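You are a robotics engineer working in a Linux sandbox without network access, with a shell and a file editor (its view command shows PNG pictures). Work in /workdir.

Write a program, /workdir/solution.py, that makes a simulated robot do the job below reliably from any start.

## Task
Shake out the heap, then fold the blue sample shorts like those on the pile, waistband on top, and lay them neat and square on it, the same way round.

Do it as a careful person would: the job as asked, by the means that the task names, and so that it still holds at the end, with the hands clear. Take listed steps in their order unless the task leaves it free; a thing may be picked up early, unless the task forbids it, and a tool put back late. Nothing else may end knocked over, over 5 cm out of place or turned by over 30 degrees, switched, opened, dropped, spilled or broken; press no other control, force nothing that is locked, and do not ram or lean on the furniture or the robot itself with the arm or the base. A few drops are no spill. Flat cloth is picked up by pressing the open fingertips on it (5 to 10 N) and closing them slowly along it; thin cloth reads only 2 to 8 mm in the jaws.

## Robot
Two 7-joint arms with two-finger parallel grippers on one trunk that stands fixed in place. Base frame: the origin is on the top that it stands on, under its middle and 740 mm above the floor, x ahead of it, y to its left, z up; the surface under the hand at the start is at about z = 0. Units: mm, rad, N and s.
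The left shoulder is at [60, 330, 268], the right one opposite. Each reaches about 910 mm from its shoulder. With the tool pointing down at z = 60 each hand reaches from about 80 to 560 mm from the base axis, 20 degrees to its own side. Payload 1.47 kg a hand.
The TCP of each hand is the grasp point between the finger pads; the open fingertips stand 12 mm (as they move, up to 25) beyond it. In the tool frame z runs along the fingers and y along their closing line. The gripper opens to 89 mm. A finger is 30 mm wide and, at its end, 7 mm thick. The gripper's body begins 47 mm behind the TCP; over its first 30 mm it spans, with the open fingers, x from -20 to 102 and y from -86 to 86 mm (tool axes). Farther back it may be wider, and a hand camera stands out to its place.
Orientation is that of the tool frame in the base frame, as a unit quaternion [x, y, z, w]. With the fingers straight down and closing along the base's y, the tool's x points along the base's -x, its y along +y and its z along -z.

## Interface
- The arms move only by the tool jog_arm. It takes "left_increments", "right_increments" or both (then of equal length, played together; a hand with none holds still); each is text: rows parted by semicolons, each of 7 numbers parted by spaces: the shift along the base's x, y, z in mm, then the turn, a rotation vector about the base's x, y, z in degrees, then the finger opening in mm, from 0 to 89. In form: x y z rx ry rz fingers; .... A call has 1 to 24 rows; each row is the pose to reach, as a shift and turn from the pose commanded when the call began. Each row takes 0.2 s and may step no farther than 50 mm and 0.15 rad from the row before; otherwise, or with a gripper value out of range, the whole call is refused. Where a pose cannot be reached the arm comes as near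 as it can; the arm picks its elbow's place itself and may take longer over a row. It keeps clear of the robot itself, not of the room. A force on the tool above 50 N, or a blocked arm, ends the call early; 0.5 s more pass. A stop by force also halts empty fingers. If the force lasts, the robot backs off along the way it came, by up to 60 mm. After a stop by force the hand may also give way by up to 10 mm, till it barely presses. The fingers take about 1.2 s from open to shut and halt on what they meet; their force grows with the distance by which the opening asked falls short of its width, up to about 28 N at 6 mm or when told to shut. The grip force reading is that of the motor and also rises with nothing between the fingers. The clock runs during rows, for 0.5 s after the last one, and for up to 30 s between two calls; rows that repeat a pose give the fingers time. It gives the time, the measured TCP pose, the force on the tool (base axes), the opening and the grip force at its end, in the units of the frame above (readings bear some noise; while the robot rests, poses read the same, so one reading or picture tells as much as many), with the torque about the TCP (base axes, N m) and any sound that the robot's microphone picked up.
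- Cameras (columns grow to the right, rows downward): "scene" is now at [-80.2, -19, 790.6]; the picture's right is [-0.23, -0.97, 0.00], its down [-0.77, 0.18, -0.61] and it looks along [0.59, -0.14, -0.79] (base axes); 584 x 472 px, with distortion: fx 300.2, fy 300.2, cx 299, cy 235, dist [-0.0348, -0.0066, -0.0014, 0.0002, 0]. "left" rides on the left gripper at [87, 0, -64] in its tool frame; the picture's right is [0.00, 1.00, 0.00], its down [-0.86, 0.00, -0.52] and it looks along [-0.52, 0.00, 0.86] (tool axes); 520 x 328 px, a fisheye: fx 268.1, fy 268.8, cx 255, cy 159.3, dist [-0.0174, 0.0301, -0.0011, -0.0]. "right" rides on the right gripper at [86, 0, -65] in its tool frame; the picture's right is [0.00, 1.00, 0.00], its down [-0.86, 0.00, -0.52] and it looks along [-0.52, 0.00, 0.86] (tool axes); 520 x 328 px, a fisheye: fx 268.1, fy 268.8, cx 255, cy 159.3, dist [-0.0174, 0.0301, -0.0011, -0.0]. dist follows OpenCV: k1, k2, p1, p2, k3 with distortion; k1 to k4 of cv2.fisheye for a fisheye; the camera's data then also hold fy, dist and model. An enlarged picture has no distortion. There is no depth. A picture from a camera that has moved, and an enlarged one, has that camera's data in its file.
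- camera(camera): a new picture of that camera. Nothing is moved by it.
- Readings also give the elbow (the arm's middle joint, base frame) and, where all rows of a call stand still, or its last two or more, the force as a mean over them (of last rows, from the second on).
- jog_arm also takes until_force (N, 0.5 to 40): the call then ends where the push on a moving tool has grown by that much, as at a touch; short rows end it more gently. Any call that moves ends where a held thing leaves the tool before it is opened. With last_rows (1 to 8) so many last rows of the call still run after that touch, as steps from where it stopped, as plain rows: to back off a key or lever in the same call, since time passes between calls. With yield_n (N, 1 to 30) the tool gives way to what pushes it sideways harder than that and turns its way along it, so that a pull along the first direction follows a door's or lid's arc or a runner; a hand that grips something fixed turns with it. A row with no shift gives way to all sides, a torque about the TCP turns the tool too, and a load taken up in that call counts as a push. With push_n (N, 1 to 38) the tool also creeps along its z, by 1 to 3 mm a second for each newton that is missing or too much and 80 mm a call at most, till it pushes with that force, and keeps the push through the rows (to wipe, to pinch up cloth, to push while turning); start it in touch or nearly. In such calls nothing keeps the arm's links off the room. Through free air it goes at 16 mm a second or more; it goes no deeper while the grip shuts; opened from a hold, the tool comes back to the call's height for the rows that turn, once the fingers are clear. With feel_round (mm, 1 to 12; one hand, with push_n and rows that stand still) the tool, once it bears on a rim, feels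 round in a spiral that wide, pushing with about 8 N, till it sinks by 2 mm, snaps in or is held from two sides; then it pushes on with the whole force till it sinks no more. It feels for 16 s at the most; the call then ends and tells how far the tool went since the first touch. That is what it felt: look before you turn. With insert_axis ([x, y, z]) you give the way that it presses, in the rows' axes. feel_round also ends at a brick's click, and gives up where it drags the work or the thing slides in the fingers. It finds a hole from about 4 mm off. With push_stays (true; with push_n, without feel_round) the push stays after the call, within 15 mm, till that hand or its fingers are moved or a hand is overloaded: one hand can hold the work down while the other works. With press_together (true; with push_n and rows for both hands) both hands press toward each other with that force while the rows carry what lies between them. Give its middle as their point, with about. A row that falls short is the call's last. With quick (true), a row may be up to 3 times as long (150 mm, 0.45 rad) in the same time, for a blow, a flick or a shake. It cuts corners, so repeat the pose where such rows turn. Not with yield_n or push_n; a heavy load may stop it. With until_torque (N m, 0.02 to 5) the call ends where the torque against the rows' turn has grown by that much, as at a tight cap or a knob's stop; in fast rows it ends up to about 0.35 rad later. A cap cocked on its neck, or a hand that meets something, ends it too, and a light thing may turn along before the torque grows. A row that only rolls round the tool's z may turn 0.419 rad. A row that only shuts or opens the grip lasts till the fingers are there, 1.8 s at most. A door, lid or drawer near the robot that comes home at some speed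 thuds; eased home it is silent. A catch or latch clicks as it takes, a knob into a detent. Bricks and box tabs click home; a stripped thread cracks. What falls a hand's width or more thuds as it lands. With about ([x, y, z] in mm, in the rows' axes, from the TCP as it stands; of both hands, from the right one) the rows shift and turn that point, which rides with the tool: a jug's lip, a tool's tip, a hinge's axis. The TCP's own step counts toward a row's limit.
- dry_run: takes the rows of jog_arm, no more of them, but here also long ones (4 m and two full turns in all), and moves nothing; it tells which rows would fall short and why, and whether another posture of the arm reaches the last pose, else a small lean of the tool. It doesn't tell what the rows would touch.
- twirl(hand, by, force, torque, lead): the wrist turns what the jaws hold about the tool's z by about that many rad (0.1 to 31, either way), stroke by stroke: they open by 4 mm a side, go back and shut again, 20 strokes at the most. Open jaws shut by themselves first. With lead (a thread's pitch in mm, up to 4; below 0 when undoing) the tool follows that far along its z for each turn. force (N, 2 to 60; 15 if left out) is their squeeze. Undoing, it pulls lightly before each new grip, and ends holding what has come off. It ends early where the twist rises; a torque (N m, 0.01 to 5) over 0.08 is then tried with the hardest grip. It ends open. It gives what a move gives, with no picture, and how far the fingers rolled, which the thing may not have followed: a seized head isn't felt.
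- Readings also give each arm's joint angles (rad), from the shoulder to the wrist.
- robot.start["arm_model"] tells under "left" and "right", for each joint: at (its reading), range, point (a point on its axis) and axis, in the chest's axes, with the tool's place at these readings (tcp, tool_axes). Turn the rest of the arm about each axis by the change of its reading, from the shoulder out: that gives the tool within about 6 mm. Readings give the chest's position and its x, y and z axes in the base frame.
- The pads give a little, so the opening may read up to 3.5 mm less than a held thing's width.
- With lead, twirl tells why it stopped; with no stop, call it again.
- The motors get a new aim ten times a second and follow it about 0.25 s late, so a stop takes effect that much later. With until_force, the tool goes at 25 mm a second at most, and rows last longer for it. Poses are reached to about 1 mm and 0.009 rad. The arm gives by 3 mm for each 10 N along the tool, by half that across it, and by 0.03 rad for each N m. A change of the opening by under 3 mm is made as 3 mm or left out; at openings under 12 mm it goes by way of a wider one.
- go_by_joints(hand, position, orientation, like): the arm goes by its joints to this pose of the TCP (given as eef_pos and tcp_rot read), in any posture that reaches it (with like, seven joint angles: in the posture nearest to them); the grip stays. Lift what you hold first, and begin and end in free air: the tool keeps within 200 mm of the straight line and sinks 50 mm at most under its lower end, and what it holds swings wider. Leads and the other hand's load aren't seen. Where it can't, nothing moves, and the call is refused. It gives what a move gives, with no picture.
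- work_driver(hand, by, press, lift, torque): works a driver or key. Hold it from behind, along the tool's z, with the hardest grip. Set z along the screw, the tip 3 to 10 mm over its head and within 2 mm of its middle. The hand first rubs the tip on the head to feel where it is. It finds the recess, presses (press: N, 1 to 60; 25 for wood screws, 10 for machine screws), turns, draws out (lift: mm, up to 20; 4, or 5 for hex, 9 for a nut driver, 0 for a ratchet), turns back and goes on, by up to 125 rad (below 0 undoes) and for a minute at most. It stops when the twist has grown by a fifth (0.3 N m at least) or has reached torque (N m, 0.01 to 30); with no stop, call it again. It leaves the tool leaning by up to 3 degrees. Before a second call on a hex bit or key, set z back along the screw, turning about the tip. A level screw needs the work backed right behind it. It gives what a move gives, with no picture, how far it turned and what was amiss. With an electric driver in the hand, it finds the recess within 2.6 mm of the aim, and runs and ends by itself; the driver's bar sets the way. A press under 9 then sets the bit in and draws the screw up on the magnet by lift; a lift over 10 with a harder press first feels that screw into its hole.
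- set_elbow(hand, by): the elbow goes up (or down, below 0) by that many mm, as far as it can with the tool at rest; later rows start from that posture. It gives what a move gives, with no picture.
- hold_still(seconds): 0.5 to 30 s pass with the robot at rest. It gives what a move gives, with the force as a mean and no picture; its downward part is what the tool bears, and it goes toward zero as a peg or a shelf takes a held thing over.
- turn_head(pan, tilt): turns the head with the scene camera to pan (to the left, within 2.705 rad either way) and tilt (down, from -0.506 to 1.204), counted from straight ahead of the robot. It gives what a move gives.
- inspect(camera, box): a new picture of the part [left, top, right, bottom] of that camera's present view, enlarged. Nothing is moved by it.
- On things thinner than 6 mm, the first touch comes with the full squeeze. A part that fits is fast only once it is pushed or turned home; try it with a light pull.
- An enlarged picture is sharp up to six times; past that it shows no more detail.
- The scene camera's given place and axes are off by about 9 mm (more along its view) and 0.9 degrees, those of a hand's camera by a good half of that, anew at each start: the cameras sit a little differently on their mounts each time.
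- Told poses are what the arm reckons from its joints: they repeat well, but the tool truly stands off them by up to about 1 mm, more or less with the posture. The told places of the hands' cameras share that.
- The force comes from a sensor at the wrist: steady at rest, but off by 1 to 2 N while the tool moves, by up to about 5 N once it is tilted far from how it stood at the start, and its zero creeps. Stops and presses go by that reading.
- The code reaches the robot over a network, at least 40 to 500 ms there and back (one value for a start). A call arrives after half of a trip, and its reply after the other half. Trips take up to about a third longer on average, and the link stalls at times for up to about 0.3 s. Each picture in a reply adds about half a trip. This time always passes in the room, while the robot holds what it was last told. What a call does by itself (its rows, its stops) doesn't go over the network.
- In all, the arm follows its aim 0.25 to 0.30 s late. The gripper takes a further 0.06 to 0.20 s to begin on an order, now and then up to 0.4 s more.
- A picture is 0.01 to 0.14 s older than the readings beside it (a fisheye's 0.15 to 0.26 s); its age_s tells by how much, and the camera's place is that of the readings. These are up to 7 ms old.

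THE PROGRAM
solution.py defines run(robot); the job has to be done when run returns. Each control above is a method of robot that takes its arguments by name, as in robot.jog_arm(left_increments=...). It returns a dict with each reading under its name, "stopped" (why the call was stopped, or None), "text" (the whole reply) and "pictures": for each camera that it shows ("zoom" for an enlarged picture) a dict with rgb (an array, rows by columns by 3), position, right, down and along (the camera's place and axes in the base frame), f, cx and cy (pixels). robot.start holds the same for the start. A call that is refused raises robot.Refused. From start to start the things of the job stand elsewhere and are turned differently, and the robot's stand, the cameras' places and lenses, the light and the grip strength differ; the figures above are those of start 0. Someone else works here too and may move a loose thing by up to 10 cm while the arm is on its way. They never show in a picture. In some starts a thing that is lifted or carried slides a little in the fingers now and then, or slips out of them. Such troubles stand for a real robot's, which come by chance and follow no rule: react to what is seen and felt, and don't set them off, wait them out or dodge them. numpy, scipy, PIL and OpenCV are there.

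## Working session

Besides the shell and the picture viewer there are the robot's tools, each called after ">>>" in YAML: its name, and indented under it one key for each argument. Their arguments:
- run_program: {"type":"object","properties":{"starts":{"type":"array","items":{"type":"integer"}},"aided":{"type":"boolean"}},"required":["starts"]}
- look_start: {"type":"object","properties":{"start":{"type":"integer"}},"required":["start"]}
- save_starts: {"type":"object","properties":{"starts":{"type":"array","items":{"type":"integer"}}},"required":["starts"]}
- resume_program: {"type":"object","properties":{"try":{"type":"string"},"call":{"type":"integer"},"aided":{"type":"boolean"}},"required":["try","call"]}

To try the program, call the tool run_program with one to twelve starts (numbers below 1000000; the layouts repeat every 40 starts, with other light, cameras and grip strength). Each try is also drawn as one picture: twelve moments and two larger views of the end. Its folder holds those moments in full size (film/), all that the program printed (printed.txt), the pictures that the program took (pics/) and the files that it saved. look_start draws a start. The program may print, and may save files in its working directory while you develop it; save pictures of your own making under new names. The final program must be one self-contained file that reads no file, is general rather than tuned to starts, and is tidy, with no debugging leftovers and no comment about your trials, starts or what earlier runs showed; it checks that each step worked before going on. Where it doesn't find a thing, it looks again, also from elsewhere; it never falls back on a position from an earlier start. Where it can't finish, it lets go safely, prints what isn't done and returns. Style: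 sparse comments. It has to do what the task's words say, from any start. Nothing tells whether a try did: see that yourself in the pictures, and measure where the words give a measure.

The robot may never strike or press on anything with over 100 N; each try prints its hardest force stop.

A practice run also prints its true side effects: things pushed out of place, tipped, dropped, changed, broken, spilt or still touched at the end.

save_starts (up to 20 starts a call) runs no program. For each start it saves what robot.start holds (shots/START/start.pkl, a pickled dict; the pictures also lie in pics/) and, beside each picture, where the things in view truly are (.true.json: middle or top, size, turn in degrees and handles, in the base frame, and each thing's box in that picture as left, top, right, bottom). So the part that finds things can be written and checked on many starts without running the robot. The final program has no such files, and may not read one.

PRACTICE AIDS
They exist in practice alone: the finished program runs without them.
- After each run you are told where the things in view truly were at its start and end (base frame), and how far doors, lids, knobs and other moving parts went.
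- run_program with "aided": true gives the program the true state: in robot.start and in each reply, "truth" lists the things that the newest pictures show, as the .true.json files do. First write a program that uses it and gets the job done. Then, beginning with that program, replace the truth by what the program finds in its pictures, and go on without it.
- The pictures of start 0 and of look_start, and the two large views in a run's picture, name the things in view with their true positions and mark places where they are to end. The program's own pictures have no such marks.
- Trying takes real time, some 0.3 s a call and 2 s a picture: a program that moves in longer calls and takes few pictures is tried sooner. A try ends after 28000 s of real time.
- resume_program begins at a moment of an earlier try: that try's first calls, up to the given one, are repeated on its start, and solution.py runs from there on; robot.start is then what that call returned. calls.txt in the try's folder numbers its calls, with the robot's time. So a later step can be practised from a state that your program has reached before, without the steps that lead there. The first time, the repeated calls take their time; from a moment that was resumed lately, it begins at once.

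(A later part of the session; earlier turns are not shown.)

```bash
cd /workdir; cat src/b_vision.py
```

```text
# ---------------------------------------------------------------- seeing

CELL, FINE = 2.0, 0.8
AXES = ('right', 'down', 'along')
GAZES = ((-0.3, 0.98), (-0.65, 0.95), (0.25, 0.98))
MAP_LOW = np.array([-200., -700.])
MAP_XY = np.stack(np.mgrid[:560, :650], -1) * CELL + MAP_LOW


def project(cam, points):
    d = np.asarray(points, float) - cam['position']
    x, y, z = (d @ cam[axis] for axis in AXES)
    k = cam.get('dist')
    if cam.get('model') == 'fisheye':
        r = np.hypot(x, y) + 1e-9
        t = np.arctan2(r, z)
        bent = t * np.polyval([*k[3::-1], 1], t * t) / r
        a, b, seen = x * bent, y * bent, t < 1.3
    else:
        a, b = x / np.maximum(z, 1), y / np.maximum(z, 1)
        r2 = a * a + b * b
        seen = (z > 1) & (r2 < 3)
        if k is not None:
            g = 1 + r2 * (k[0] + r2 * (k[1] + r2 * k[4]))
            a, b = (a * g + 2 * k[2] * a * b + k[3] * (r2 + 2 * a * a),
                    b * g + 2 * k[3] * a * b + k[2] * (r2 + 2 * b * b))
    uv = np.stack([cam['f'] * a + cam['cx'], cam.get('fy', cam['f']) * b + cam['cy']], -1)
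    return np.where(seen[..., None], uv, -1e4)


def sample(cam, image, points, outside=0.):
    """The image's values at a 2-d array of points in space."""
    uv = project(cam, points).astype(np.float32)
    return cv2.remap(image.astype(np.float32), uv[..., 0], uv[..., 1], cv2.INTER_LINEAR,
                     borderValue=(outside,) * 4)


def from_above(cam, mask, z):
    return sample(cam, mask, np.dstack([MAP_XY, np.full(MAP_XY.shape[:2], z)])) > 0.5


def remounted(cam, fix):
    """The camera turned by fix[:3] (rad) and shifted by fix[3:]."""
    turn = Rot.from_rotvec(fix[:3])
    axes = {axis: turn.apply(np.array(cam[axis], float)) for axis in AXES}
    return {**cam, **axes, 'position': cam['position'] + fix[3:]}


def chroma(cam):
    rgb = cv2.GaussianBlur(cam['rgb'].astype(np.float32), (0, 0), 1.0) + 3
    return np.log(rgb[..., [0, 2]] / rgb[..., [1]])


def table_colour(cam):
    near = np.stack(np.mgrid[-50:400:5, -250:200:5, 0:1], -1)[:, :, 0]
    values = sample(cam, chroma(cam), near, np.nan).reshape(-1, 2)
    values = values[np.isfinite(values).all(1) & (values.sum(1) < -0.08) & (values[:, 0] < 0.03)]
    return np.median(values, 0)


def colours(cam, tint):
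    """Masks of blue cloth, bare table and red cloth, told by their hue relative to the table's."""
    red, blue = np.moveaxis(chroma(cam) - tint, -1, 0)
    cool = red < 0.06
    return cool & (blue > 0.115), cool & (blue <= 0.115), (red > 0.45) & (blue > -0.27)


def disc(radius):
    n = 2 * int(round(radius / CELL)) + 1
    return cv2.getStructuringElement(cv2.MORPH_ELLIPSE, (n, n))


def largest(mask):
    mask = cv2.morphologyEx(mask.astype(np.uint8), cv2.MORPH_OPEN, disc(2))
    mask = cv2.morphologyEx(mask, cv2.MORPH_CLOSE, disc(4))
    count, labels, stats, _ = cv2.connectedComponentsWithStats(mask)
    return labels == 1 + np.argmax(stats[1:, 4]) if count > 1 else mask > 0


def outline(mask):
    """The outer contour, anticlockwise from above, in the base frame."""
    contours, _ = cv2.findContours(mask.astype(np.uint8), cv2.RETR_EXTERNAL, cv2.CHAIN_APPROX_NONE)
    return max(contours, key=cv2.contourArea)[:, 0, ::-1] * CELL + MAP_LOW


def polygon_mask(corners):
    image = np.zeros(MAP_XY.shape[:2], np.uint8)
    cv2.fillPoly(image, [np.round((corners[:, :2] - MAP_LOW) / CELL * 8)[:, ::-1].astype(np.int32)], 1, shift=3)
    return image > 0


def depth_map(mask):
    """Distance to the mask's edge in mm, positive inside."""
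    inside, outside = (cv2.distanceTransform(m.astype(np.uint8), cv2.DIST_L2, 5) for m in (mask, ~mask))
    return (inside - outside - np.where(mask, 0.5, -0.5)) * CELL


def lookup(image, points, cell=CELL):
    ij = (np.asarray(points)[..., :2] - MAP_LOW) / cell
    return map_coordinates(image, ij.reshape(-1, 2).T, float, order=1, mode='nearest').reshape(ij.shape[:-1])


def finger_offset(cam, position, rotation, width):
    """How far, in pixels, the dark fingertips lie from where the camera's data put them."""
    def fingers(back, grow):
        image = np.zeros(cam['rgb'].shape[:2], np.uint8)
        for side in (-1, 1):
            box = [(x, side * y, z) for x in (-15 - grow, 15 + grow) for z in (back, 12 + grow)
                   for y in (width / 2 - grow, width / 2 + 7 + grow)]
            uv = project(cam, position + rotation.apply(box))
            cv2.fillConvexPoly(image, cv2.convexHull((uv * 16).astype(np.int32)), 1, shift=4)
        return image > 0

    inside = fingers(-8, 0)
    around = fingers(0, 4) & ~fingers(-30, 0)
    if not inside.any() or not around.any():
        return None
    kernel = (around / around.sum() - inside / inside.sum()).astype(np.float32)
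    rows, cols = np.nonzero(kernel)
    top, left = rows.min(), cols.min()
    grey = cv2.GaussianBlur(cam['rgb'].max(-1).astype(np.float32), (0, 0), 1)
    light = np.clip(grey / np.percentile(grey, 2), 1.5, 3)
    score = cv2.matchTemplate(light, kernel[top:rows.max() + 1, left:cols.max() + 1], cv2.TM_CCORR)
    row, col = np.unravel_index(np.argmax(score), score.shape)
    return np.array([col - left, row - top], float) if score[row, col] > 0.6 else None


def mount_error(sightings):
    """The turn and shift of the head camera that best explain where known points were seen."""
    def misfit(fix):
        errors = [(project(remounted(cam, fix), p) - uv) * np.linalg.norm(p - cam['position']) / cam['f']
                  for cam, p, uv in sightings]
        return np.concatenate([*errors, fix[:3] / 0.016, fix[3:] / 9])

    fix = np.zeros(6)
    for loss in ('soft_l1', 'cauchy'):
        fix = least_squares(misfit, fix, loss=loss, f_scale=2, x_scale=[0.01] * 3 + [10] * 3).x
    return fix


class Table(Frame):
    """Origin at the far right corner, x along the far edge, y toward the wall behind."""

    def __init__(self, top):
        edge = outline(top)

        def fit(yaw):
            xy = Frame((0, 0), yaw).local(edge)
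            low = np.percentile(xy, 3, axis=0)
            return (np.abs(xy - low) < 3).sum(), yaw, low

        _, yaw, low = max(map(fit, np.arange(60, 165, 0.5)), key=lambda found: found[0])
        super().__init__(Frame((0, 0), yaw).world(low), yaw)
        self.wall = self.local(edge)[:, 1].max()


# Outline of folded shorts seen from above: x toward the side seams, y toward the waistband.
FOLDED = np.array([(-124, -109), (97, -109), (113, -82), (124, 46), (108, 48), (108, 57), (41, 59),
                   (28, 81), (28, 113), (-127, 113)], float)

# Outlines of the shorts halved and open: x from the waistband down the legs, y from the centre seam.
HALF = np.array([(0, 0), (0, 150), (222, 219), (375, 255), (400, 55), (240, 0)], float)
WHOLE = np.vstack([HALF[1:], HALF[-2:0:-1] * [1, -1]])
OPEN_AREA = 147000.


def along_polygon(corners, step=6):
    ends = np.roll(corners, -1, 0)
    return np.concatenate([np.linspace(a, b, max(1, int(gap(a, b) / step)), endpoint=False)
                           for a, b in zip(corners, ends)])


def fit_outline(mask, corners, frames, hidden=None):
    """The frame, near the best of those given, in which the mask matches the polygon, and the misfit in mm."""
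    depth = np.minimum(np.abs(depth_map(mask)), 25)
    if hidden is not None:
        depth[depth_map(hidden) > -8] = 6
    edge = along_polygon(corners)

    def misfit(pose):
        return float(lookup(depth, Frame(pose[:2], pose[2]).world(edge)).mean())

    pose = min((np.array([*f.origin[:2], f.yaw]) for f in frames), key=misfit)
    best = minimize(misfit, pose, method='Nelder-Mead',
                    options={'initial_simplex': np.vstack([pose, pose + np.diag([8, 8, 4])])})
    return Frame(best.x[:2], best.x[2]), best.fun


def frames_over(mask, corners, yaws):
    """Frames that put the polygon's middle on that of the mask."""
    middle, own = MAP_XY[mask].mean(0), MAP_XY[polygon_mask(corners)].mean(0)
    return [Frame(middle - Frame((0, 0), yaw).world(own)[:2], yaw) for yaw in yaws]


class Stitches:
    """The cloth's surface at FINE mm a pixel, for finding the thin dark lines of its seams."""

    def __init__(self, tiles, surface, mask):
        low, high = np.argwhere(mask).min(0), np.argwhere(mask).max(0) + 1

        def refined(image):
            part = image[low[0]:high[0], low[1]:high[1]].astype(np.float32)
            return cv2.resize(part, None, fx=CELL / FINE, fy=CELL / FINE)

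        points, self.inside = refined(surface), refined(depth_map(mask) > 3)
        self.corner = MAP_LOW + low * CELL - (CELL - FINE) / 2
        self.grey, best = np.zeros((2, *self.inside.shape), np.float32)
        for cam in tiles:
            grey = np.log(cam['rgb'].sum(-1, dtype=np.float32) + 10)
            value = sample(cam, grey - cv2.GaussianBlur(grey, (0, 0), 12), points)
            uv = project(cam, points)
            border = np.minimum(uv, grey.shape[::-1] - uv).min(-1)
            self.grey, best = np.where(border > best, value, self.grey), np.maximum(border, best)

    def lines(self, frame, low, size):
        """Over a rectangle of the frame: how dark the lines along its y are, and how steep the shading across them."""
        offset = (frame.point(*low)[:2] - self.corner) / FINE
        warp = np.column_stack([frame.y[:2], frame.x[:2], offset])[::-1]
        grey, inside = (cv2.warpAffine(image, warp, (int(size[1] / FINE), int(size[0] / FINE)),
                                       flags=cv2.INTER_LINEAR | cv2.WARP_INVERSE_MAP)
                        for image in (self.grey, self.inside))
        grey = cv2.GaussianBlur(grey, (0, 0), sigmaX=6 / FINE, sigmaY=1)
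        before, after = np.roll(grey, 3, 0), np.roll(grey, -3, 0)
        return np.clip(np.minimum(before, after) - grey, 0, 0.05) * inside, np.abs(after - before)

    def waistband(self):
        """Points of the waistband's edge, told by a single seam beside a double one, and their outward ways."""
        size = np.hypot(*self.grey.shape) * FINE
        middle = self.corner + np.array(self.grey.shape) * FINE / 2
        points, outward = [], []
        for yaw in range(0, 180, 10):
            frame = Frame(middle, yaw)
            dip, slope = (image[:, ::5] for image in self.lines(frame, (-size / 2,) * 2, (size,) * 2))
            wide = maximum_filter1d(dip, 3, axis=0)
            for scale in np.outer((1, -1), (0.72, 0.86, 1, 1.15)).ravel():
                second, between, single, behind = (round(mm * scale / FINE) for mm in (6, 13.5, 21, -11))
                seams = np.minimum.reduce([dip / 1.5, np.roll(wide, second, 0), 1.3 * np.roll(wide, single, 0)])
                clutter = (0.15 * np.maximum(np.roll(slope, between, 0), np.roll(slope, behind, 0))
                           + 0.5 * np.roll(wide, between, 0))
                found = np.argwhere(seams - clutter > 0.008) * [FINE, 5 * FINE] - size / 2
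                points.append(frame.world(found - [34 * scale, 0])[:, :2])
                outward.append(np.tile(-np.sign(scale) * frame.x[:2], (len(found), 1)))
        return np.vstack(points), np.vstack(outward)

    def centre_seam(self, frame):
        """The frame shifted along its y and turned so that its x runs on the centre seam, or None."""
        best = (0.006, None)
        for turn in range(-16, 17, 2):
            across = Frame(frame.origin, frame.yaw + turn + 90)
            dip = self.lines(across, (-50, -150), (100, 100))[0]
            dip = np.minimum(*(half.mean(1) for half in np.array_split(dip, 2, axis=1)))
            if dip.max() > best[0]:
                best = dip.max(), Frame(across.point(np.argmax(dip) * FINE - 50, 0), frame.yaw + turn)
        log('seam', round(best[0], 4), best[1] and frame.local(best[1].origin))  # DEV
        return best[1]


class Shape:
    """The blue cloth on a surface, which is given as the point in space for each map cell."""

    def __init__(self, mask, surface, tiles):
        self.mask, self.cells, self.edge = mask, MAP_XY[mask], outline(mask)
        self.share = len(self.cells) * CELL ** 2 / OPEN_AREA
        round_ = disc(36).astype(np.float32)
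        kernels = (round_, *(round_ * (np.indices(round_.shape) - len(round_) // 2)))
        fill, *pull = (lookup(cv2.filter2D(mask.astype(np.float32), -1, (k / round_.sum()).astype(np.float32)),
                              self.edge) for k in kernels)
        self.fill, self.inward = fill, unit(np.column_stack(pull))
        self.corners = np.nonzero((fill == minimum_filter1d(fill, 31, mode='wrap')) & (fill < 0.43))[0]
        self.stitches = Stitches(tiles, surface, mask)
        self.waist, outward = self.stitches.waistband()
        near = [np.linalg.norm(self.edge[:, None] - self.waist - gape * outward, axis=-1) < 17 for gape in (0, 16)]
        self.band = ((near[0] | near[1]) & (self.inward @ outward.T < -0.3)).sum(1) >= 7
        self.surface, self.tiles = surface, tiles  # DEV

    def corner(self, near, reach=45):
        """The sharpest place on the outline within reach of a point."""
        distance = np.linalg.norm(self.edge - near[:2], axis=1)
        if distance.min() > reach:
            raise Retry('a corner is not where it should be')
        return self.edge[np.argmin(self.fill + distance / 1000 + (distance > reach))]

    def crossing(self, frame, y):
        """The least x at which the cloth lies on a line of the frame."""
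        xs = np.arange(-60., 100.)
        return xs[np.argmax(lookup(self.mask, frame.world(np.column_stack([xs, np.full(len(xs), y)]))) > 0.5)]

    def waistband(self, least=215):
        """The two corners, anticlockwise, between which the outline is the waistband, or None."""
        count, best = len(self.edge), (0, None)
        for first, last in permutations(self.corners, 2):
            stretch = (first + np.arange((last - first) % count)) % count
            length, banded = gap(self.edge[first], self.edge[last]), self.band[stretch].mean()
            if least < length < 335 and len(stretch) * CELL < 1.25 * length and banded > 0.3:
                score = len(stretch) * (banded - 0.2) + 200 * (0.86 - self.fill[first] - self.fill[last])
                best = max(best, (score, [first, last]), key=lambda found: found[0])
        return best[1] and self.edge[best[1]]

    def inner_hems(self, frame, joint=None):
        """The inner hem corners of the left and the right leg; twice the same point if the legs meet at y = joint."""
        x, y = frame.local(self.edge).T
        notch = np.nonzero((x > 170) & (np.abs(y) < 60))[0]
        if not len(notch):
            raise Retry('the legs do not lie flat')
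        crotch = notch[np.argmin(x[notch])]
        walks = ((crotch + side * np.arange(100)) % len(x) for side in (1, -1))
        hems = np.array([walk[np.argmax(x[walk] - side * y[walk])] for walk, side in zip(walks, (1, -1))])
        if self.fill[crotch] > 0.57 and x[hems].min() - x[crotch] > 30:
            return self.edge[hems]
        if joint is None:
            raise Retry('one leg lies over the other')
        hem = notch[np.argmin(np.abs(y[notch] - joint))]
        return self.edge[[hem, hem]]


class Eye:
    """The head camera, corrected by where it sees the robot's own fingers."""

    def __init__(self, robot):
        self.robot, self.fix, self.sightings, self.told = robot, np.zeros(6), [], None
        self.turn(*GAZES[0])
        self.tint = table_colour(self.told)

    def turn(self, pan, tilt):
        self.robot.turn_head(pan=pan, tilt=tilt)
        before, self.told = self.told, self.robot.camera(camera='scene')['pictures']['scene']
        if before:
            old, new = (np.array([cam[axis] for axis in AXES]) for cam in (before, self.told))
            self.fix = (self.fix.reshape(2, 3) @ old.T @ new).ravel()

    def whole(self):
        return remounted(self.robot.camera(camera='scene')['pictures']['scene'], self.fix)

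    def close_up(self, points, margin=0):
        uv = project(remounted(self.told, self.fix), points)
        size = np.array(self.told['rgb'].shape[1::-1]) - 1
        low = np.clip(uv.min(0) - margin, 0, size - 40)
        high = np.clip(uv.max(0) + margin, low + 40, size)
        reply = self.robot.inspect(camera='scene', box=[int(v) for v in (*low, *high)])
        log_truth(reply)  # DEV
        return remounted(reply['pictures']['zoom'], self.fix)

    def tiles(self, points, zoom=4.5):
        """Close-ups that between them show the points."""
        cam = remounted(self.told, self.fix)
        uv = project(cam, points)
        low, size = uv.min(0), np.ptp(uv, axis=0) + 1
        counts = np.ceil(size * zoom / cam['rgb'].shape[1::-1])
        tile = ((uv - low) / size * counts).astype(int)
        return [self.close_up(points[(tile == t).all(1)], 5) for t in np.unique(tile, axis=0)]

    def shape(self, surface, allowed, thickness=0):
        """The blue cloth within the allowed part of the map, or None."""
        cam = self.close_up(surface[::10, ::10][allowed[::10, ::10]])
        blue = colours(cam, self.tint)[0]
        for lift in {-thickness / 2, thickness / 2}:
            allowed = allowed & (sample(cam, blue, surface + lift * UP) > 0.5)
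        mask = largest(allowed)
        if mask.sum() * CELL ** 2 < 0.06 * OPEN_AREA:
            return None
        Shape.cam = cam  # DEV
        return Shape(mask, surface, self.tiles(surface[mask][::20]))

    def sight_fingers(self, position, rotation, width):
        across, down = self.told['right'], self.told['down']
        cam = self.close_up([position - 110 * across - 90 * down, position + 110 * across + 90 * down])
        offset = finger_offset(cam, position, rotation, width)
        if offset is not None:
            tips = position + rotation.apply([0, 0, 6])
            self.sightings.append((cam, tips, project(cam, tips) + offset))

    def calibrate(self):
        self.fix = mount_error(self.sightings)
```

```bash
cd /workdir; cat src/c_motion.py
```

```text
# ---------------------------------------------------------------- moving

UPPER_ARM, FOREARM, TOOL, WRIST_OFFSET = 297.7, 351.2, 247., 76.
WRIST_RANGE = (215., 615.)
WALL_CLEARANCE = 142.
EXTRA_LEANS = np.arange(-60, 61, 1.5)
PARKED = {'left': np.array([450., 420., 380.]), 'right': np.array([640., -440., 380.])}
OPEN = 89
MAX_TWIST = 160
# Balls (x, y, z in the tool frame, radius) that fill the gripper, its camera and the wrist.
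HAND_BALLS = np.array([(0, 45, -70, 34), (0, -45, -70, 34), (85, 0, -80, 30), (75, 0, -125, 40), (0, 0, -150, 50),
                       (0, 0, -235, 50)], float)


def tool_rotation(face, lean):
    """Fingers down with the hand camera toward face, then tipped by the level vector lean (degrees)."""
    upright = Rot.from_matrix(np.column_stack([way(face), way(face - 90), -UP]))
    return Rot.from_rotvec(np.cross(lean, UP), degrees=True) * upright


def easy_face(hand, p, ridge):
    """Of the two faces that pinch up a ridge with this heading, the one that twists the wrist less."""
    return bearing(hand, p) + wrap(ridge - bearing(hand, p), 180)


def line_faces(holds):
    """Faces for the first of these two-handed holds, along the hands' line, that suit all of them."""
    lines = np.array([heading(hold['left'] - hold['right']) for hold in holds])

    def twist(hand, flip):
        angles = np.unwrap(lines + flip - [bearing(hand, hold[hand]) for hold in holds], period=360)
        return np.abs(angles - angles[0] + wrap(angles[0])).max()

    flips = [(0, 0), (180, 180), (0, 180)] + [(180, 0)] * (gap(*holds[0].values()) > 260)
    best = min(flips, key=lambda pair: max(map(twist, HANDS, pair)))
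    log('twists', [round(twist(h, f)) for h, f in zip(HANDS, best)])  # DEV
    return {hand: lines[0] + flip for hand, flip in zip(HANDS, best)}


def level(x, span, z):
    return {hand: (x, side * span / 2, z) for hand, side in SIDES}


def lean_apart(points):
    """For two hands close together: the leans that keep their wrists apart."""
    line = at(points['right'] - points['left'], 0)
    return {hand: side * unit(line) * max(0, 250 - np.linalg.norm(line)) / 6 for hand, side in SIDES}


def arm_shape(hand, p, leans):
    """The wrist as seen from the shoulder and the place of the raised elbow, for each lean."""
    tilt = np.radians(np.linalg.norm(leans, axis=-1, keepdims=True))
    pointing = np.sin(tilt) * unit(leans) - np.cos(tilt) * UP
    flange = p - TOOL * pointing - SHOULDER[hand]
    wrist = flange - WRIST_OFFSET * unit(np.cross(pointing, np.cross(UP, flange)))
    length = np.linalg.norm(wrist, axis=-1, keepdims=True)
    bend = np.clip((UPPER_ARM ** 2 + length ** 2 - FOREARM ** 2) / (2 * UPPER_ARM * length), -1, 1)
    rise = np.arcsin(wrist[..., 2:] / length) + np.arccos(bend)
    elbow = np.cos(rise) * unit(wrist * [1, 1, 0]) + np.sin(rise) * UP
    return wrist, SHOULDER[hand] + UPPER_ARM * elbow


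def arms_apart(poses):
    """The free distance between the two arms at {hand: (position, face, lean)}."""
    balls = []
    for hand, (p, face, lean) in poses.items():
        wrist, elbow = arm_shape(hand, p, lean)
        balls.append(np.vstack([p + tool_rotation(face, lean).apply(HAND_BALLS[:, :3]),
                                np.linspace(SHOULDER[hand] + wrist, elbow, 5)]))
    radii = np.append(HAND_BALLS[:, 3], [50] * 5)
    return (np.linalg.norm(balls[0][:, None] - balls[1], axis=-1) - radii[:, None] - radii).min()


class Arms:
    """Both hands, moved through waypoints (position, face, lean, opening); None keeps a value."""

    def __init__(self, robot):
        self.robot, self.last, self.table = robot, robot.start, None
        self.opening = {hand: OPEN for hand in HANDS}

    def position(self, hand):
        return np.array(self.last[hand + '_eef_pos'], float)

    def rotation(self, hand):
        return Rot.from_quat(self.last[hand + '_tcp_rot'])

    def force(self, hand):
        return np.array(self.last[hand + '_contact_force'], float)

    def width(self, hand):
        return self.last[hand + '_width']

    def stance(self, hand):
        x, _, z = self.rotation(hand).as_matrix().T
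        lean = unit(at(z, 0)) * np.degrees(np.arccos(np.clip(-z[2], -1, 1)))
        return heading(Rot.from_rotvec(np.cross(UP, lean), degrees=True).apply(x)), lean

    def leans(self, hand, p, lean=0., along=None):
        """Leans round the wished one, and by how many mm each overstretches the arm or nears the wall."""
        p = np.asarray(p, float)[..., None, :]
        out = unit((p - SHOULDER[hand]) * [1, 1, 0])
        leans = lean + EXTRA_LEANS[:, None] * (out if along is None else way(along))
        wrist, elbow = arm_shape(hand, p, leans)
        length = np.linalg.norm(wrist, axis=-1)
        excess = (np.abs(length - np.clip(length, *WRIST_RANGE)) + np.maximum(0, 130 - (wrist * out).sum(-1))
                  + np.maximum(0, WALL_CLEARANCE - self.clearance(elbow)) / 2)
        return leans, excess + np.maximum(0, np.linalg.norm(leans, axis=-1) - 55) * 10

    def clearance(self, elbow):
        return self.table.wall - self.table.local(elbow)[..., 1] if self.table else np.inf

    def fit_lean(self, hand, p, lean=0., along=None):
        leans, excess = self.leans(hand, p, lean, along)
        return leans[np.argmin(excess + 0.2 * np.abs(EXTRA_LEANS))]

    def strain(self, hand, p):
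        """The lean in degrees that places need, with a surcharge next to the robot's own parts."""
        parts = ((SHOULDER[hand], 190 - p[..., 2] / 15), (SHOULDER[OTHER[hand]], 280), (np.zeros(3), 190))
        near = sum(np.maximum(0, room - np.linalg.norm((p - part)[..., :2], axis=-1)) for part, room in parts)
        near += np.maximum(0, 160 - p[..., 0])
        return near + np.min(6 * self.leans(hand, p)[1] + np.abs(EXTRA_LEANS), axis=-1)

    def jog(self, paths, **options):
        """Plays rows (position, rotation, opening); False if the arms did not get through them."""
        for first in range(0, len(next(iter(paths.values()))), 24):
            rows = {}
            for hand, path in paths.items():
                origin, back = self.position(hand), self.rotation(hand).inv()
                part = path[first:first + 24]
                rows[hand + '_increments'] = ';'.join(
                    ' '.join(f'{v:.2f}' for v in (*(p - origin), *(q * back).as_rotvec(degrees=True), w))
                    for p, q, w in part)
                self.opening[hand] = part[-1][2]
            self.last = self.robot.jog_arm(**rows, **options)
            log_jog(self, {h: path[first:first + 24][-1] for h, path in paths.items()})  # DEV
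            if self.last['stopped'] or 'out of reach' in self.last['text']:
                return False
        return True

    def move(self, routes, step=45, hold=0, **options):
        """Moves the hands together through their waypoints, by step mm a row; False if the way is not free."""
        quick = step > 48
        poses = {h: (self.position(h), *self.stance(h)) for h in HANDS}
        nearest = min(0, arms_apart(poses) - 5)
        now = {h: (self.position(h), *self.stance(h), self.opening[h]) for h in routes}
        paths = {h: [(now[h][0], self.rotation(h), now[h][3])] for h in routes}
        least = {h: min(WALL_CLEARANCE - 24, self.clearance(arm_shape(h, now[h][0], now[h][2])[1]) - 5) for h in routes}
        for leg in zip(*routes.values()):
            goal = {}
            for h, waypoint in zip(routes, leg):
                p, face, lean, w = (old if new is None else new for old, new in zip(now[h], waypoint))
                out = bearing(h, now[h][0])
                now[h] = (now[h][0], out + wrap(now[h][1] - out), *now[h][2:])
                out += wrap(bearing(h, p) - out)
                goal[h] = (np.array(p, float), out + wrap(face - out), self.fit_lean(h, p, lean), w)
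            count = 1 + int(max(max(np.linalg.norm(goal[h][0] - now[h][0]) / step, abs(goal[h][1] - now[h][1]) / 44)
                                for h in routes) - 0.01)
            for t in np.arange(1, count + 1) / count:
                steps = {}
                for h in routes:
                    p, face, lean = (a + (b - a) * t for a, b in zip(now[h][:3], goal[h][:3]))
                    lean = self.fit_lean(h, p, lean)
                    if self.clearance(arm_shape(h, p, lean)[1]) < least[h]:
                        log('BLOCKED wall', h, p)  # DEV
                        return False
                    poses[h] = p, face, lean
                    turned = tool_rotation(face, lean)
                    steps[h] = p - paths[h][-1][0], (turned * paths[h][-1][1].inv()).as_rotvec()
                if arms_apart(poses) < nearest:
                    log('BLOCKED arms', round(arms_apart(poses)), poses)  # DEV
                    return False
                parts = 1 + int(max(np.linalg.norm(turn) for _, turn in steps.values()) / (0.4 if quick else 0.135))
                for h, (shift, turn) in steps.items():
                    p, q, _ = paths[h][-1]
                    paths[h] += [(p + shift * u, Rot.from_rotvec(turn * u) * q, goal[h][3])
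                                 for u in np.arange(1, parts + 1) / parts]
            now = goal
        if quick:
            options['quick'] = True
        return self.jog({h: path[1:] + path[-1:] * hold for h, path in paths.items()}, **options)

    def unwind(self, hand, p):
        """Goes by the joints to an upright pose with the elbow on top and the wrist mid-range."""
        out = bearing(hand, p)
        swing = np.radians(out) * (1 if hand == 'right' else -1)
        self.last = self.robot.go_by_joints(
            hand=hand, position=[float(v) for v in p], like=[swing, 0, 0, 1.7, 0, 1.2, 0],
            orientation=[float(v) for v in tool_rotation(out, np.zeros(3)).as_quat()])

    def park(self, hands=HANDS):
        def go(movers):
            return self.move({h: [(at(self.position(h), max(190, self.position(h)[2])), None, None, None),
                                  (PARKED[h], bearing(h, PARKED[h]), 0, OPEN)] for h in movers}, step=120, hold=1)

        if not go(hands):
            for hand in hands * 2:
                go([hand])
        for hand in hands:
            if abs(self.last[hand + '_joint angles'][2]) > 0.7 and self.position(hand)[2] > 150:
                self.unwind(hand, PARKED[hand])

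    def span(self):
        return gap(self.position('left'), self.position('right'))

    def across(self, place, stations, leans=None, **options):
        """Carries with both hands through stations {hand: (x, y, z)}, the grips turning with their line."""
        def polar(left, right, near):
            return np.array([*(left + right) / 2, gap(left, right), near + wrap(heading(left - right) - near),
                             left[2] - right[2]])

        first = last = polar(*map(self.position, HANDS), 0)
        routes = {hand: [] for hand in HANDS}
        for station, lean in zip(stations, leans or [0] * len(stations)):
            goal = polar(*(place.point(*station[hand]) for hand in HANDS), last[4])
            for *middle, span, line, rise in np.linspace(last, goal, 2 + int(abs(goal[4] - last[4]) / 25))[1:]:
                points = {hand: middle + side * (span * way(line) + rise * UP) / 2 for hand, side in SIDES}
                for hand, p in points.items():
                    before, after = bearing(hand, self.position(hand)), bearing(hand, p)
                    twist = wrap(self.stance(hand)[0] - before) + line - first[4] - wrap(after - before)
                    face = after + np.clip(twist, -MAX_TWIST, MAX_TWIST)
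                    routes[hand].append((p, face, lean + lean_apart(points)[hand], 0))
            last = goal
        self.carry(routes, **options)

    def lead(self, place, stations, face, **options):
        """Carries with one hand through stations, facing at the place's origin as nearly that way as it can."""
        hand, = stations[0]
        twist = np.clip(wrap(face - bearing(hand, place.origin)), -120, 120)
        points = [place.point(*station[hand]) for station in stations]
        self.carry({hand: [(p, bearing(hand, p) + twist, 0, 0) for p in points]}, **options)

    def come_down(self, spots):
        """Brings each hand's fingertips just over its spot (position, face, opening)."""
        routes, apart = {}, lean_apart({hand: spots.get(hand, [self.position(hand)])[0] for hand in HANDS})
        for hand, (p, face, opening) in spots.items():
            lean = self.fit_lean(hand, p + 30 * UP, (len(spots) - 1) * (apart[hand] @ way(face)) * way(face), face)
            routes[hand] = [(p + z * UP, face, lean, opening) for z in (150, 70, 30 if opening else 38)]
        if not (self.move({hand: route[:2] for hand, route in routes.items()}, step=100, hold=1)
                and self.move({hand: route[2:] for hand, route in routes.items()}, step=20)):
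            raise Missed('a hand did not get to the cloth')

    def pinch(self, spots):
        """Presses the open fingertips on the cloth and closes them slowly along it."""
        self.come_down(spots)
        widest = max(self.opening[hand] for hand in spots)
        widths = [widest] * 3 + list(np.arange(widest, 15, -7)) + [0] * 2
        self.jog({h: [(self.position(h), self.rotation(h), min(w, self.opening[h])) for w in widths] for h in spots},
                 push_n=7)
        if not all(map(self.holds, spots)):
            raise Missed('a pinch came up empty')

    def slide(self, hand, p, face, shift):
        """Presses the shut fingers on the cloth and draws it over the table."""
        self.come_down({hand: (p, face, 0)})
        steps = [0] * 4 + list(np.linspace(0, 1, 2 + int(np.linalg.norm(shift) / 12))) + [1]
        self.jog({hand: [(self.position(hand) + t * shift, self.rotation(hand), 0) for t in steps]}, push_n=5)
        self.park([hand])

    def holds(self, hand):
        return self.opening[hand] == 0 and self.width(hand) > 0.6

    def check_hold(self, hands):
        if not all(map(self.holds, hands)):
            raise Retry('the cloth slipped out of the fingers')

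    def carry(self, routes, **options):
        done = self.move(routes, **options)
        self.check_hold(routes)
        if not done and 'until_force' not in options:
            raise Retry('the hands did not get where they should')

    def shut(self):
        return [hand for hand in HANDS if self.opening[hand] == 0]

    def lift(self, z, step=45):
        self.carry({hand: [(at(self.position(hand), z), None, None, 0)] for hand in self.shut()}, step=step)

    def middle(self):
        """The frame under the two hands, with its y toward the left one."""
        left, right = map(self.position, HANDS)
        return Frame((left + right) / 2, heading(left - right) - 90)

    def shake(self, ease=0):
        """Shakes up and down and to and fro; the hands pump toward each other and end that much closer."""
        hands = self.shut()
        place = self.middle() if len(hands) == 2 else Frame((0, 0), bearing(hands[0], self.position(hands[0])) + 90)
        swings = [(-45, 0.6, -80), (45, 0.15, 0), (-45, 0.6, -80), (45, 0.15, 0), (0, 0.6, -80)] + [(0, 0.5, 0)] * 3
        self.jog({h: [(self.position(h) + place.point(x, -side * y * ease, z) - place.origin, self.rotation(h), 0)
                      for x, y, z in swings] for h, side in SIDES if h in hands}, quick=True)
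        self.check_hold(hands)

    def widen(self, extra, **options):
        shift = extra / 2 * self.middle().y
        self.carry({h: [(self.position(h) + side * shift, None, None, 0)] for h, side in SIDES}, step=10, **options)

    def stretch(self, span):
        """Draws the hands apart to the span, or till the cloth is taut."""
        if span > self.span() + 10:
            self.widen(span - self.span(), until_force=5)
            if self.last['stopped']:
                self.widen(-7)

    def let_go(self, hands, drift=0):
        self.jog({h: [(self.position(h) + t * drift, self.rotation(h), 50) for t in (0, 0.3, 0.65, 1)[:1 + 3 * np.any(drift)]]
                  for h in hands})
        self.park(hands)
```

```bash
cd /workdir; cat src/d_room.py
```

```text
# ---------------------------------------------------------------- choosing places

PILE_TOP = 38.
LOW = 33            # height of the hands when they put cloth down
BOARD = np.array([(-140, -130), (140, -130), (140, 130), (-140, 130)], float)


def crowding(left, right):
    """A cost for how near the two forearms come, seen from above, with the hands at these places."""
    back, higher = np.array([0, 70, 140, 210, 300, 390]), np.array([0, 0, 0, 0, 30, 30])
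    arms = [p[..., None, :] + back[:, None] * unit(SHOULDER[hand][:2] - p)[..., None, :]
            for hand, p in zip(HANDS, (left, right))]
    distance = np.linalg.norm(arms[0][..., None, :] - arms[1][..., None, :, :], axis=-1)
    least = (distance + higher + higher[:, None]).min((-1, -2))
    return np.maximum(0, 175 - least) ** 2 / 30 + np.maximum(0, 130 - least) ** 2


def crowding_parked(hand, points):
    places = {hand: points, OTHER[hand]: PARKED[OTHER[hand]][:2]}
    return crowding(places['left'], places['right'])


def scatter(corners):
    """Points spread evenly over a polygon."""
    return MAP_XY[::18, ::18][polygon_mask(corners)[::18, ::18]]


class Room:
    """Where on the table there is space, and how hard each hand has to lean to get there."""
    STEP = 40

    def __init__(self, arms, bare, pile):
        self.arms, self.efforts = arms, {}
        xy = arms.table.local(MAP_XY)
        top = (xy > 0).all(-1) & (xy[..., 1] < arms.table.wall)
        self.top = depth_map(top)
        self.view = (self.top > -40) & (MAP_XY[..., 0] > 30) & (np.abs(MAP_XY[..., 1] + 60) < 500)
        self.bare = depth_map(top & self.view & bare & ~polygon_mask(pile.world(BOARD)))
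        self.pile = depth_map(polygon_mask(pile.world(FOLDED)))
        self.even = np.maximum(self.bare, self.pile - 10)
        self.ground = PILE_TOP * np.clip(1 + self.pile / 45, 0, 1)

    def effort(self, hand, z, points):
        z = 50 * round(z / 50)
        if (hand, z) not in self.efforts:
            stride = int(self.STEP / CELL)
            grid = MAP_XY[::stride, ::stride]
            self.efforts[hand, z] = self.arms.strain(hand, np.dstack([grid, np.full(grid.shape[:2], z)]))
        return lookup(self.efforts[hand, z], points, self.STEP)

    def on_ground(self, xy, z=0.):
        return at(xy, lookup(self.ground, at(xy, 0)) + z)

    def raised(self, place, station):
        """The station, higher by the pile's height where a hand is near the pile."""
        return {hand: (x, y, z + PILE_TOP * np.clip(lookup(self.pile, place.point(x, y)) / 30 + 3.3, 0, 1))
                for hand, (x, y, z) in station.items()}

    def off_edges(self, spots, ways):
        """The spots, moved along their ways to where the ground is even, and how far they moved."""
        shift = 12 * np.argmin([self.edge_cost(spots + 12 * k * ways, 30) + 8 * k for k in range(5)], 0)
        return spots + shift[:, None] * ways, shift

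    def edge_cost(self, points, margin):
        return np.maximum(0, margin - lookup(self.even, points)) ** 2 / 15 + 15 * (lookup(self.pile, points) > 0)

    def pinch_cost(self, hand, points, margin=30):
        return self.edge_cost(points, margin) + self.effort(hand, 0, points) ** 2 / 15

    def lone_cost(self, hand, points):
        return self.pinch_cost(hand, points) + crowding_parked(hand, points)

    def pair_cost(self, left, right, margin=30):
        return self.pinch_cost('left', left, margin) + self.pinch_cost('right', right, margin) + crowding(left, right)

    def cost(self, origins, yaw, cloth=(), pairs=(), grips=(), holds=(), under=(), bare=(), beyond=()):
        def spots(xy):
            return origins + Frame((0, 0), yaw).world(xy[:2])[:2]

        total = np.zeros(origins.shape[:-1])
        if len(cloth):
            points = np.array([spots(xy) for xy in cloth])
            overhang = np.clip(0.5 - lookup(self.top, points) / 50, 0, 1).mean(0)
            total += (60 * overhang) ** 2 + (400 * np.maximum(0, overhang - 0.08)) ** 2
            total += 60 * (lookup(self.bare, points) < 0).mean(0)
        for xy in under:
            total += np.maximum(0, 180 - lookup(self.top, spots(xy))) / 3 + 10 * (lookup(self.bare, spots(xy)) < 100)
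        for xy in bare:
            total += np.clip(25 - lookup(self.bare, spots(xy)), 0, 70) ** 2 / 30
        for xy in beyond:
            total += np.maximum(0, lookup(self.top, spots(xy))) ** 2 / 10
        for pair in pairs:
            a, b = map(spots, pair)
            wish = np.minimum(self.pair_cost(a, b, 55), self.pair_cost(b, a, 55))
            total += np.minimum(wish, 12 * np.sqrt(wish))
        if len(grips):
            total += self.pair_cost(*map(spots, grips), 45)
        for station in holds:
            if len(station) == 2:
                total += crowding(*(spots(station[hand]) for hand in HANDS))
            for hand, (*xy, z) in station.items():
                effort = self.effort(hand, z, spots(xy))
                if len(station) == 1:
                    total += crowding_parked(hand, spots(xy))
                if z <= LOW:
                    total += np.maximum(0, 20 - lookup(self.top, spots(xy))) ** 2 / 5
                total += effort ** 2 / 100 + np.maximum(0, effort - 40) ** 2 / 3
        return total

    def arrange(self, options, near=None):
        """Picks among (tag, yaw, surcharge, needs) the cheapest, and its frame.

        needs lists, in that frame: points of lying cloth; points to be pinched next, by either hand (pairs) or by
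        left and right (grips); stations {hand: (x, y, z)} on the way (holds); and points that should be well
        inside the table (under), on its bare top (bare) or off it (beyond)."""
        origins = np.stack(np.mgrid[130:800:15, -500:150:15], -1).astype(float)
        best = (np.inf,)
        for tag, yaw, surcharge, needs in options:
            total = self.cost(origins, yaw, **needs) + surcharge
            if near:
                total += np.linalg.norm(origins - near, axis=-1) / 20
            if total.min() < best[0]:
                best = total.min(), tag, Frame(origins.reshape(-1, 2)[np.argmin(total)], yaw)
        log('arrange', round(best[0]), str(best[1])[:3], best[2].origin, best[2].yaw)  # DEV
        return best[1:]
```

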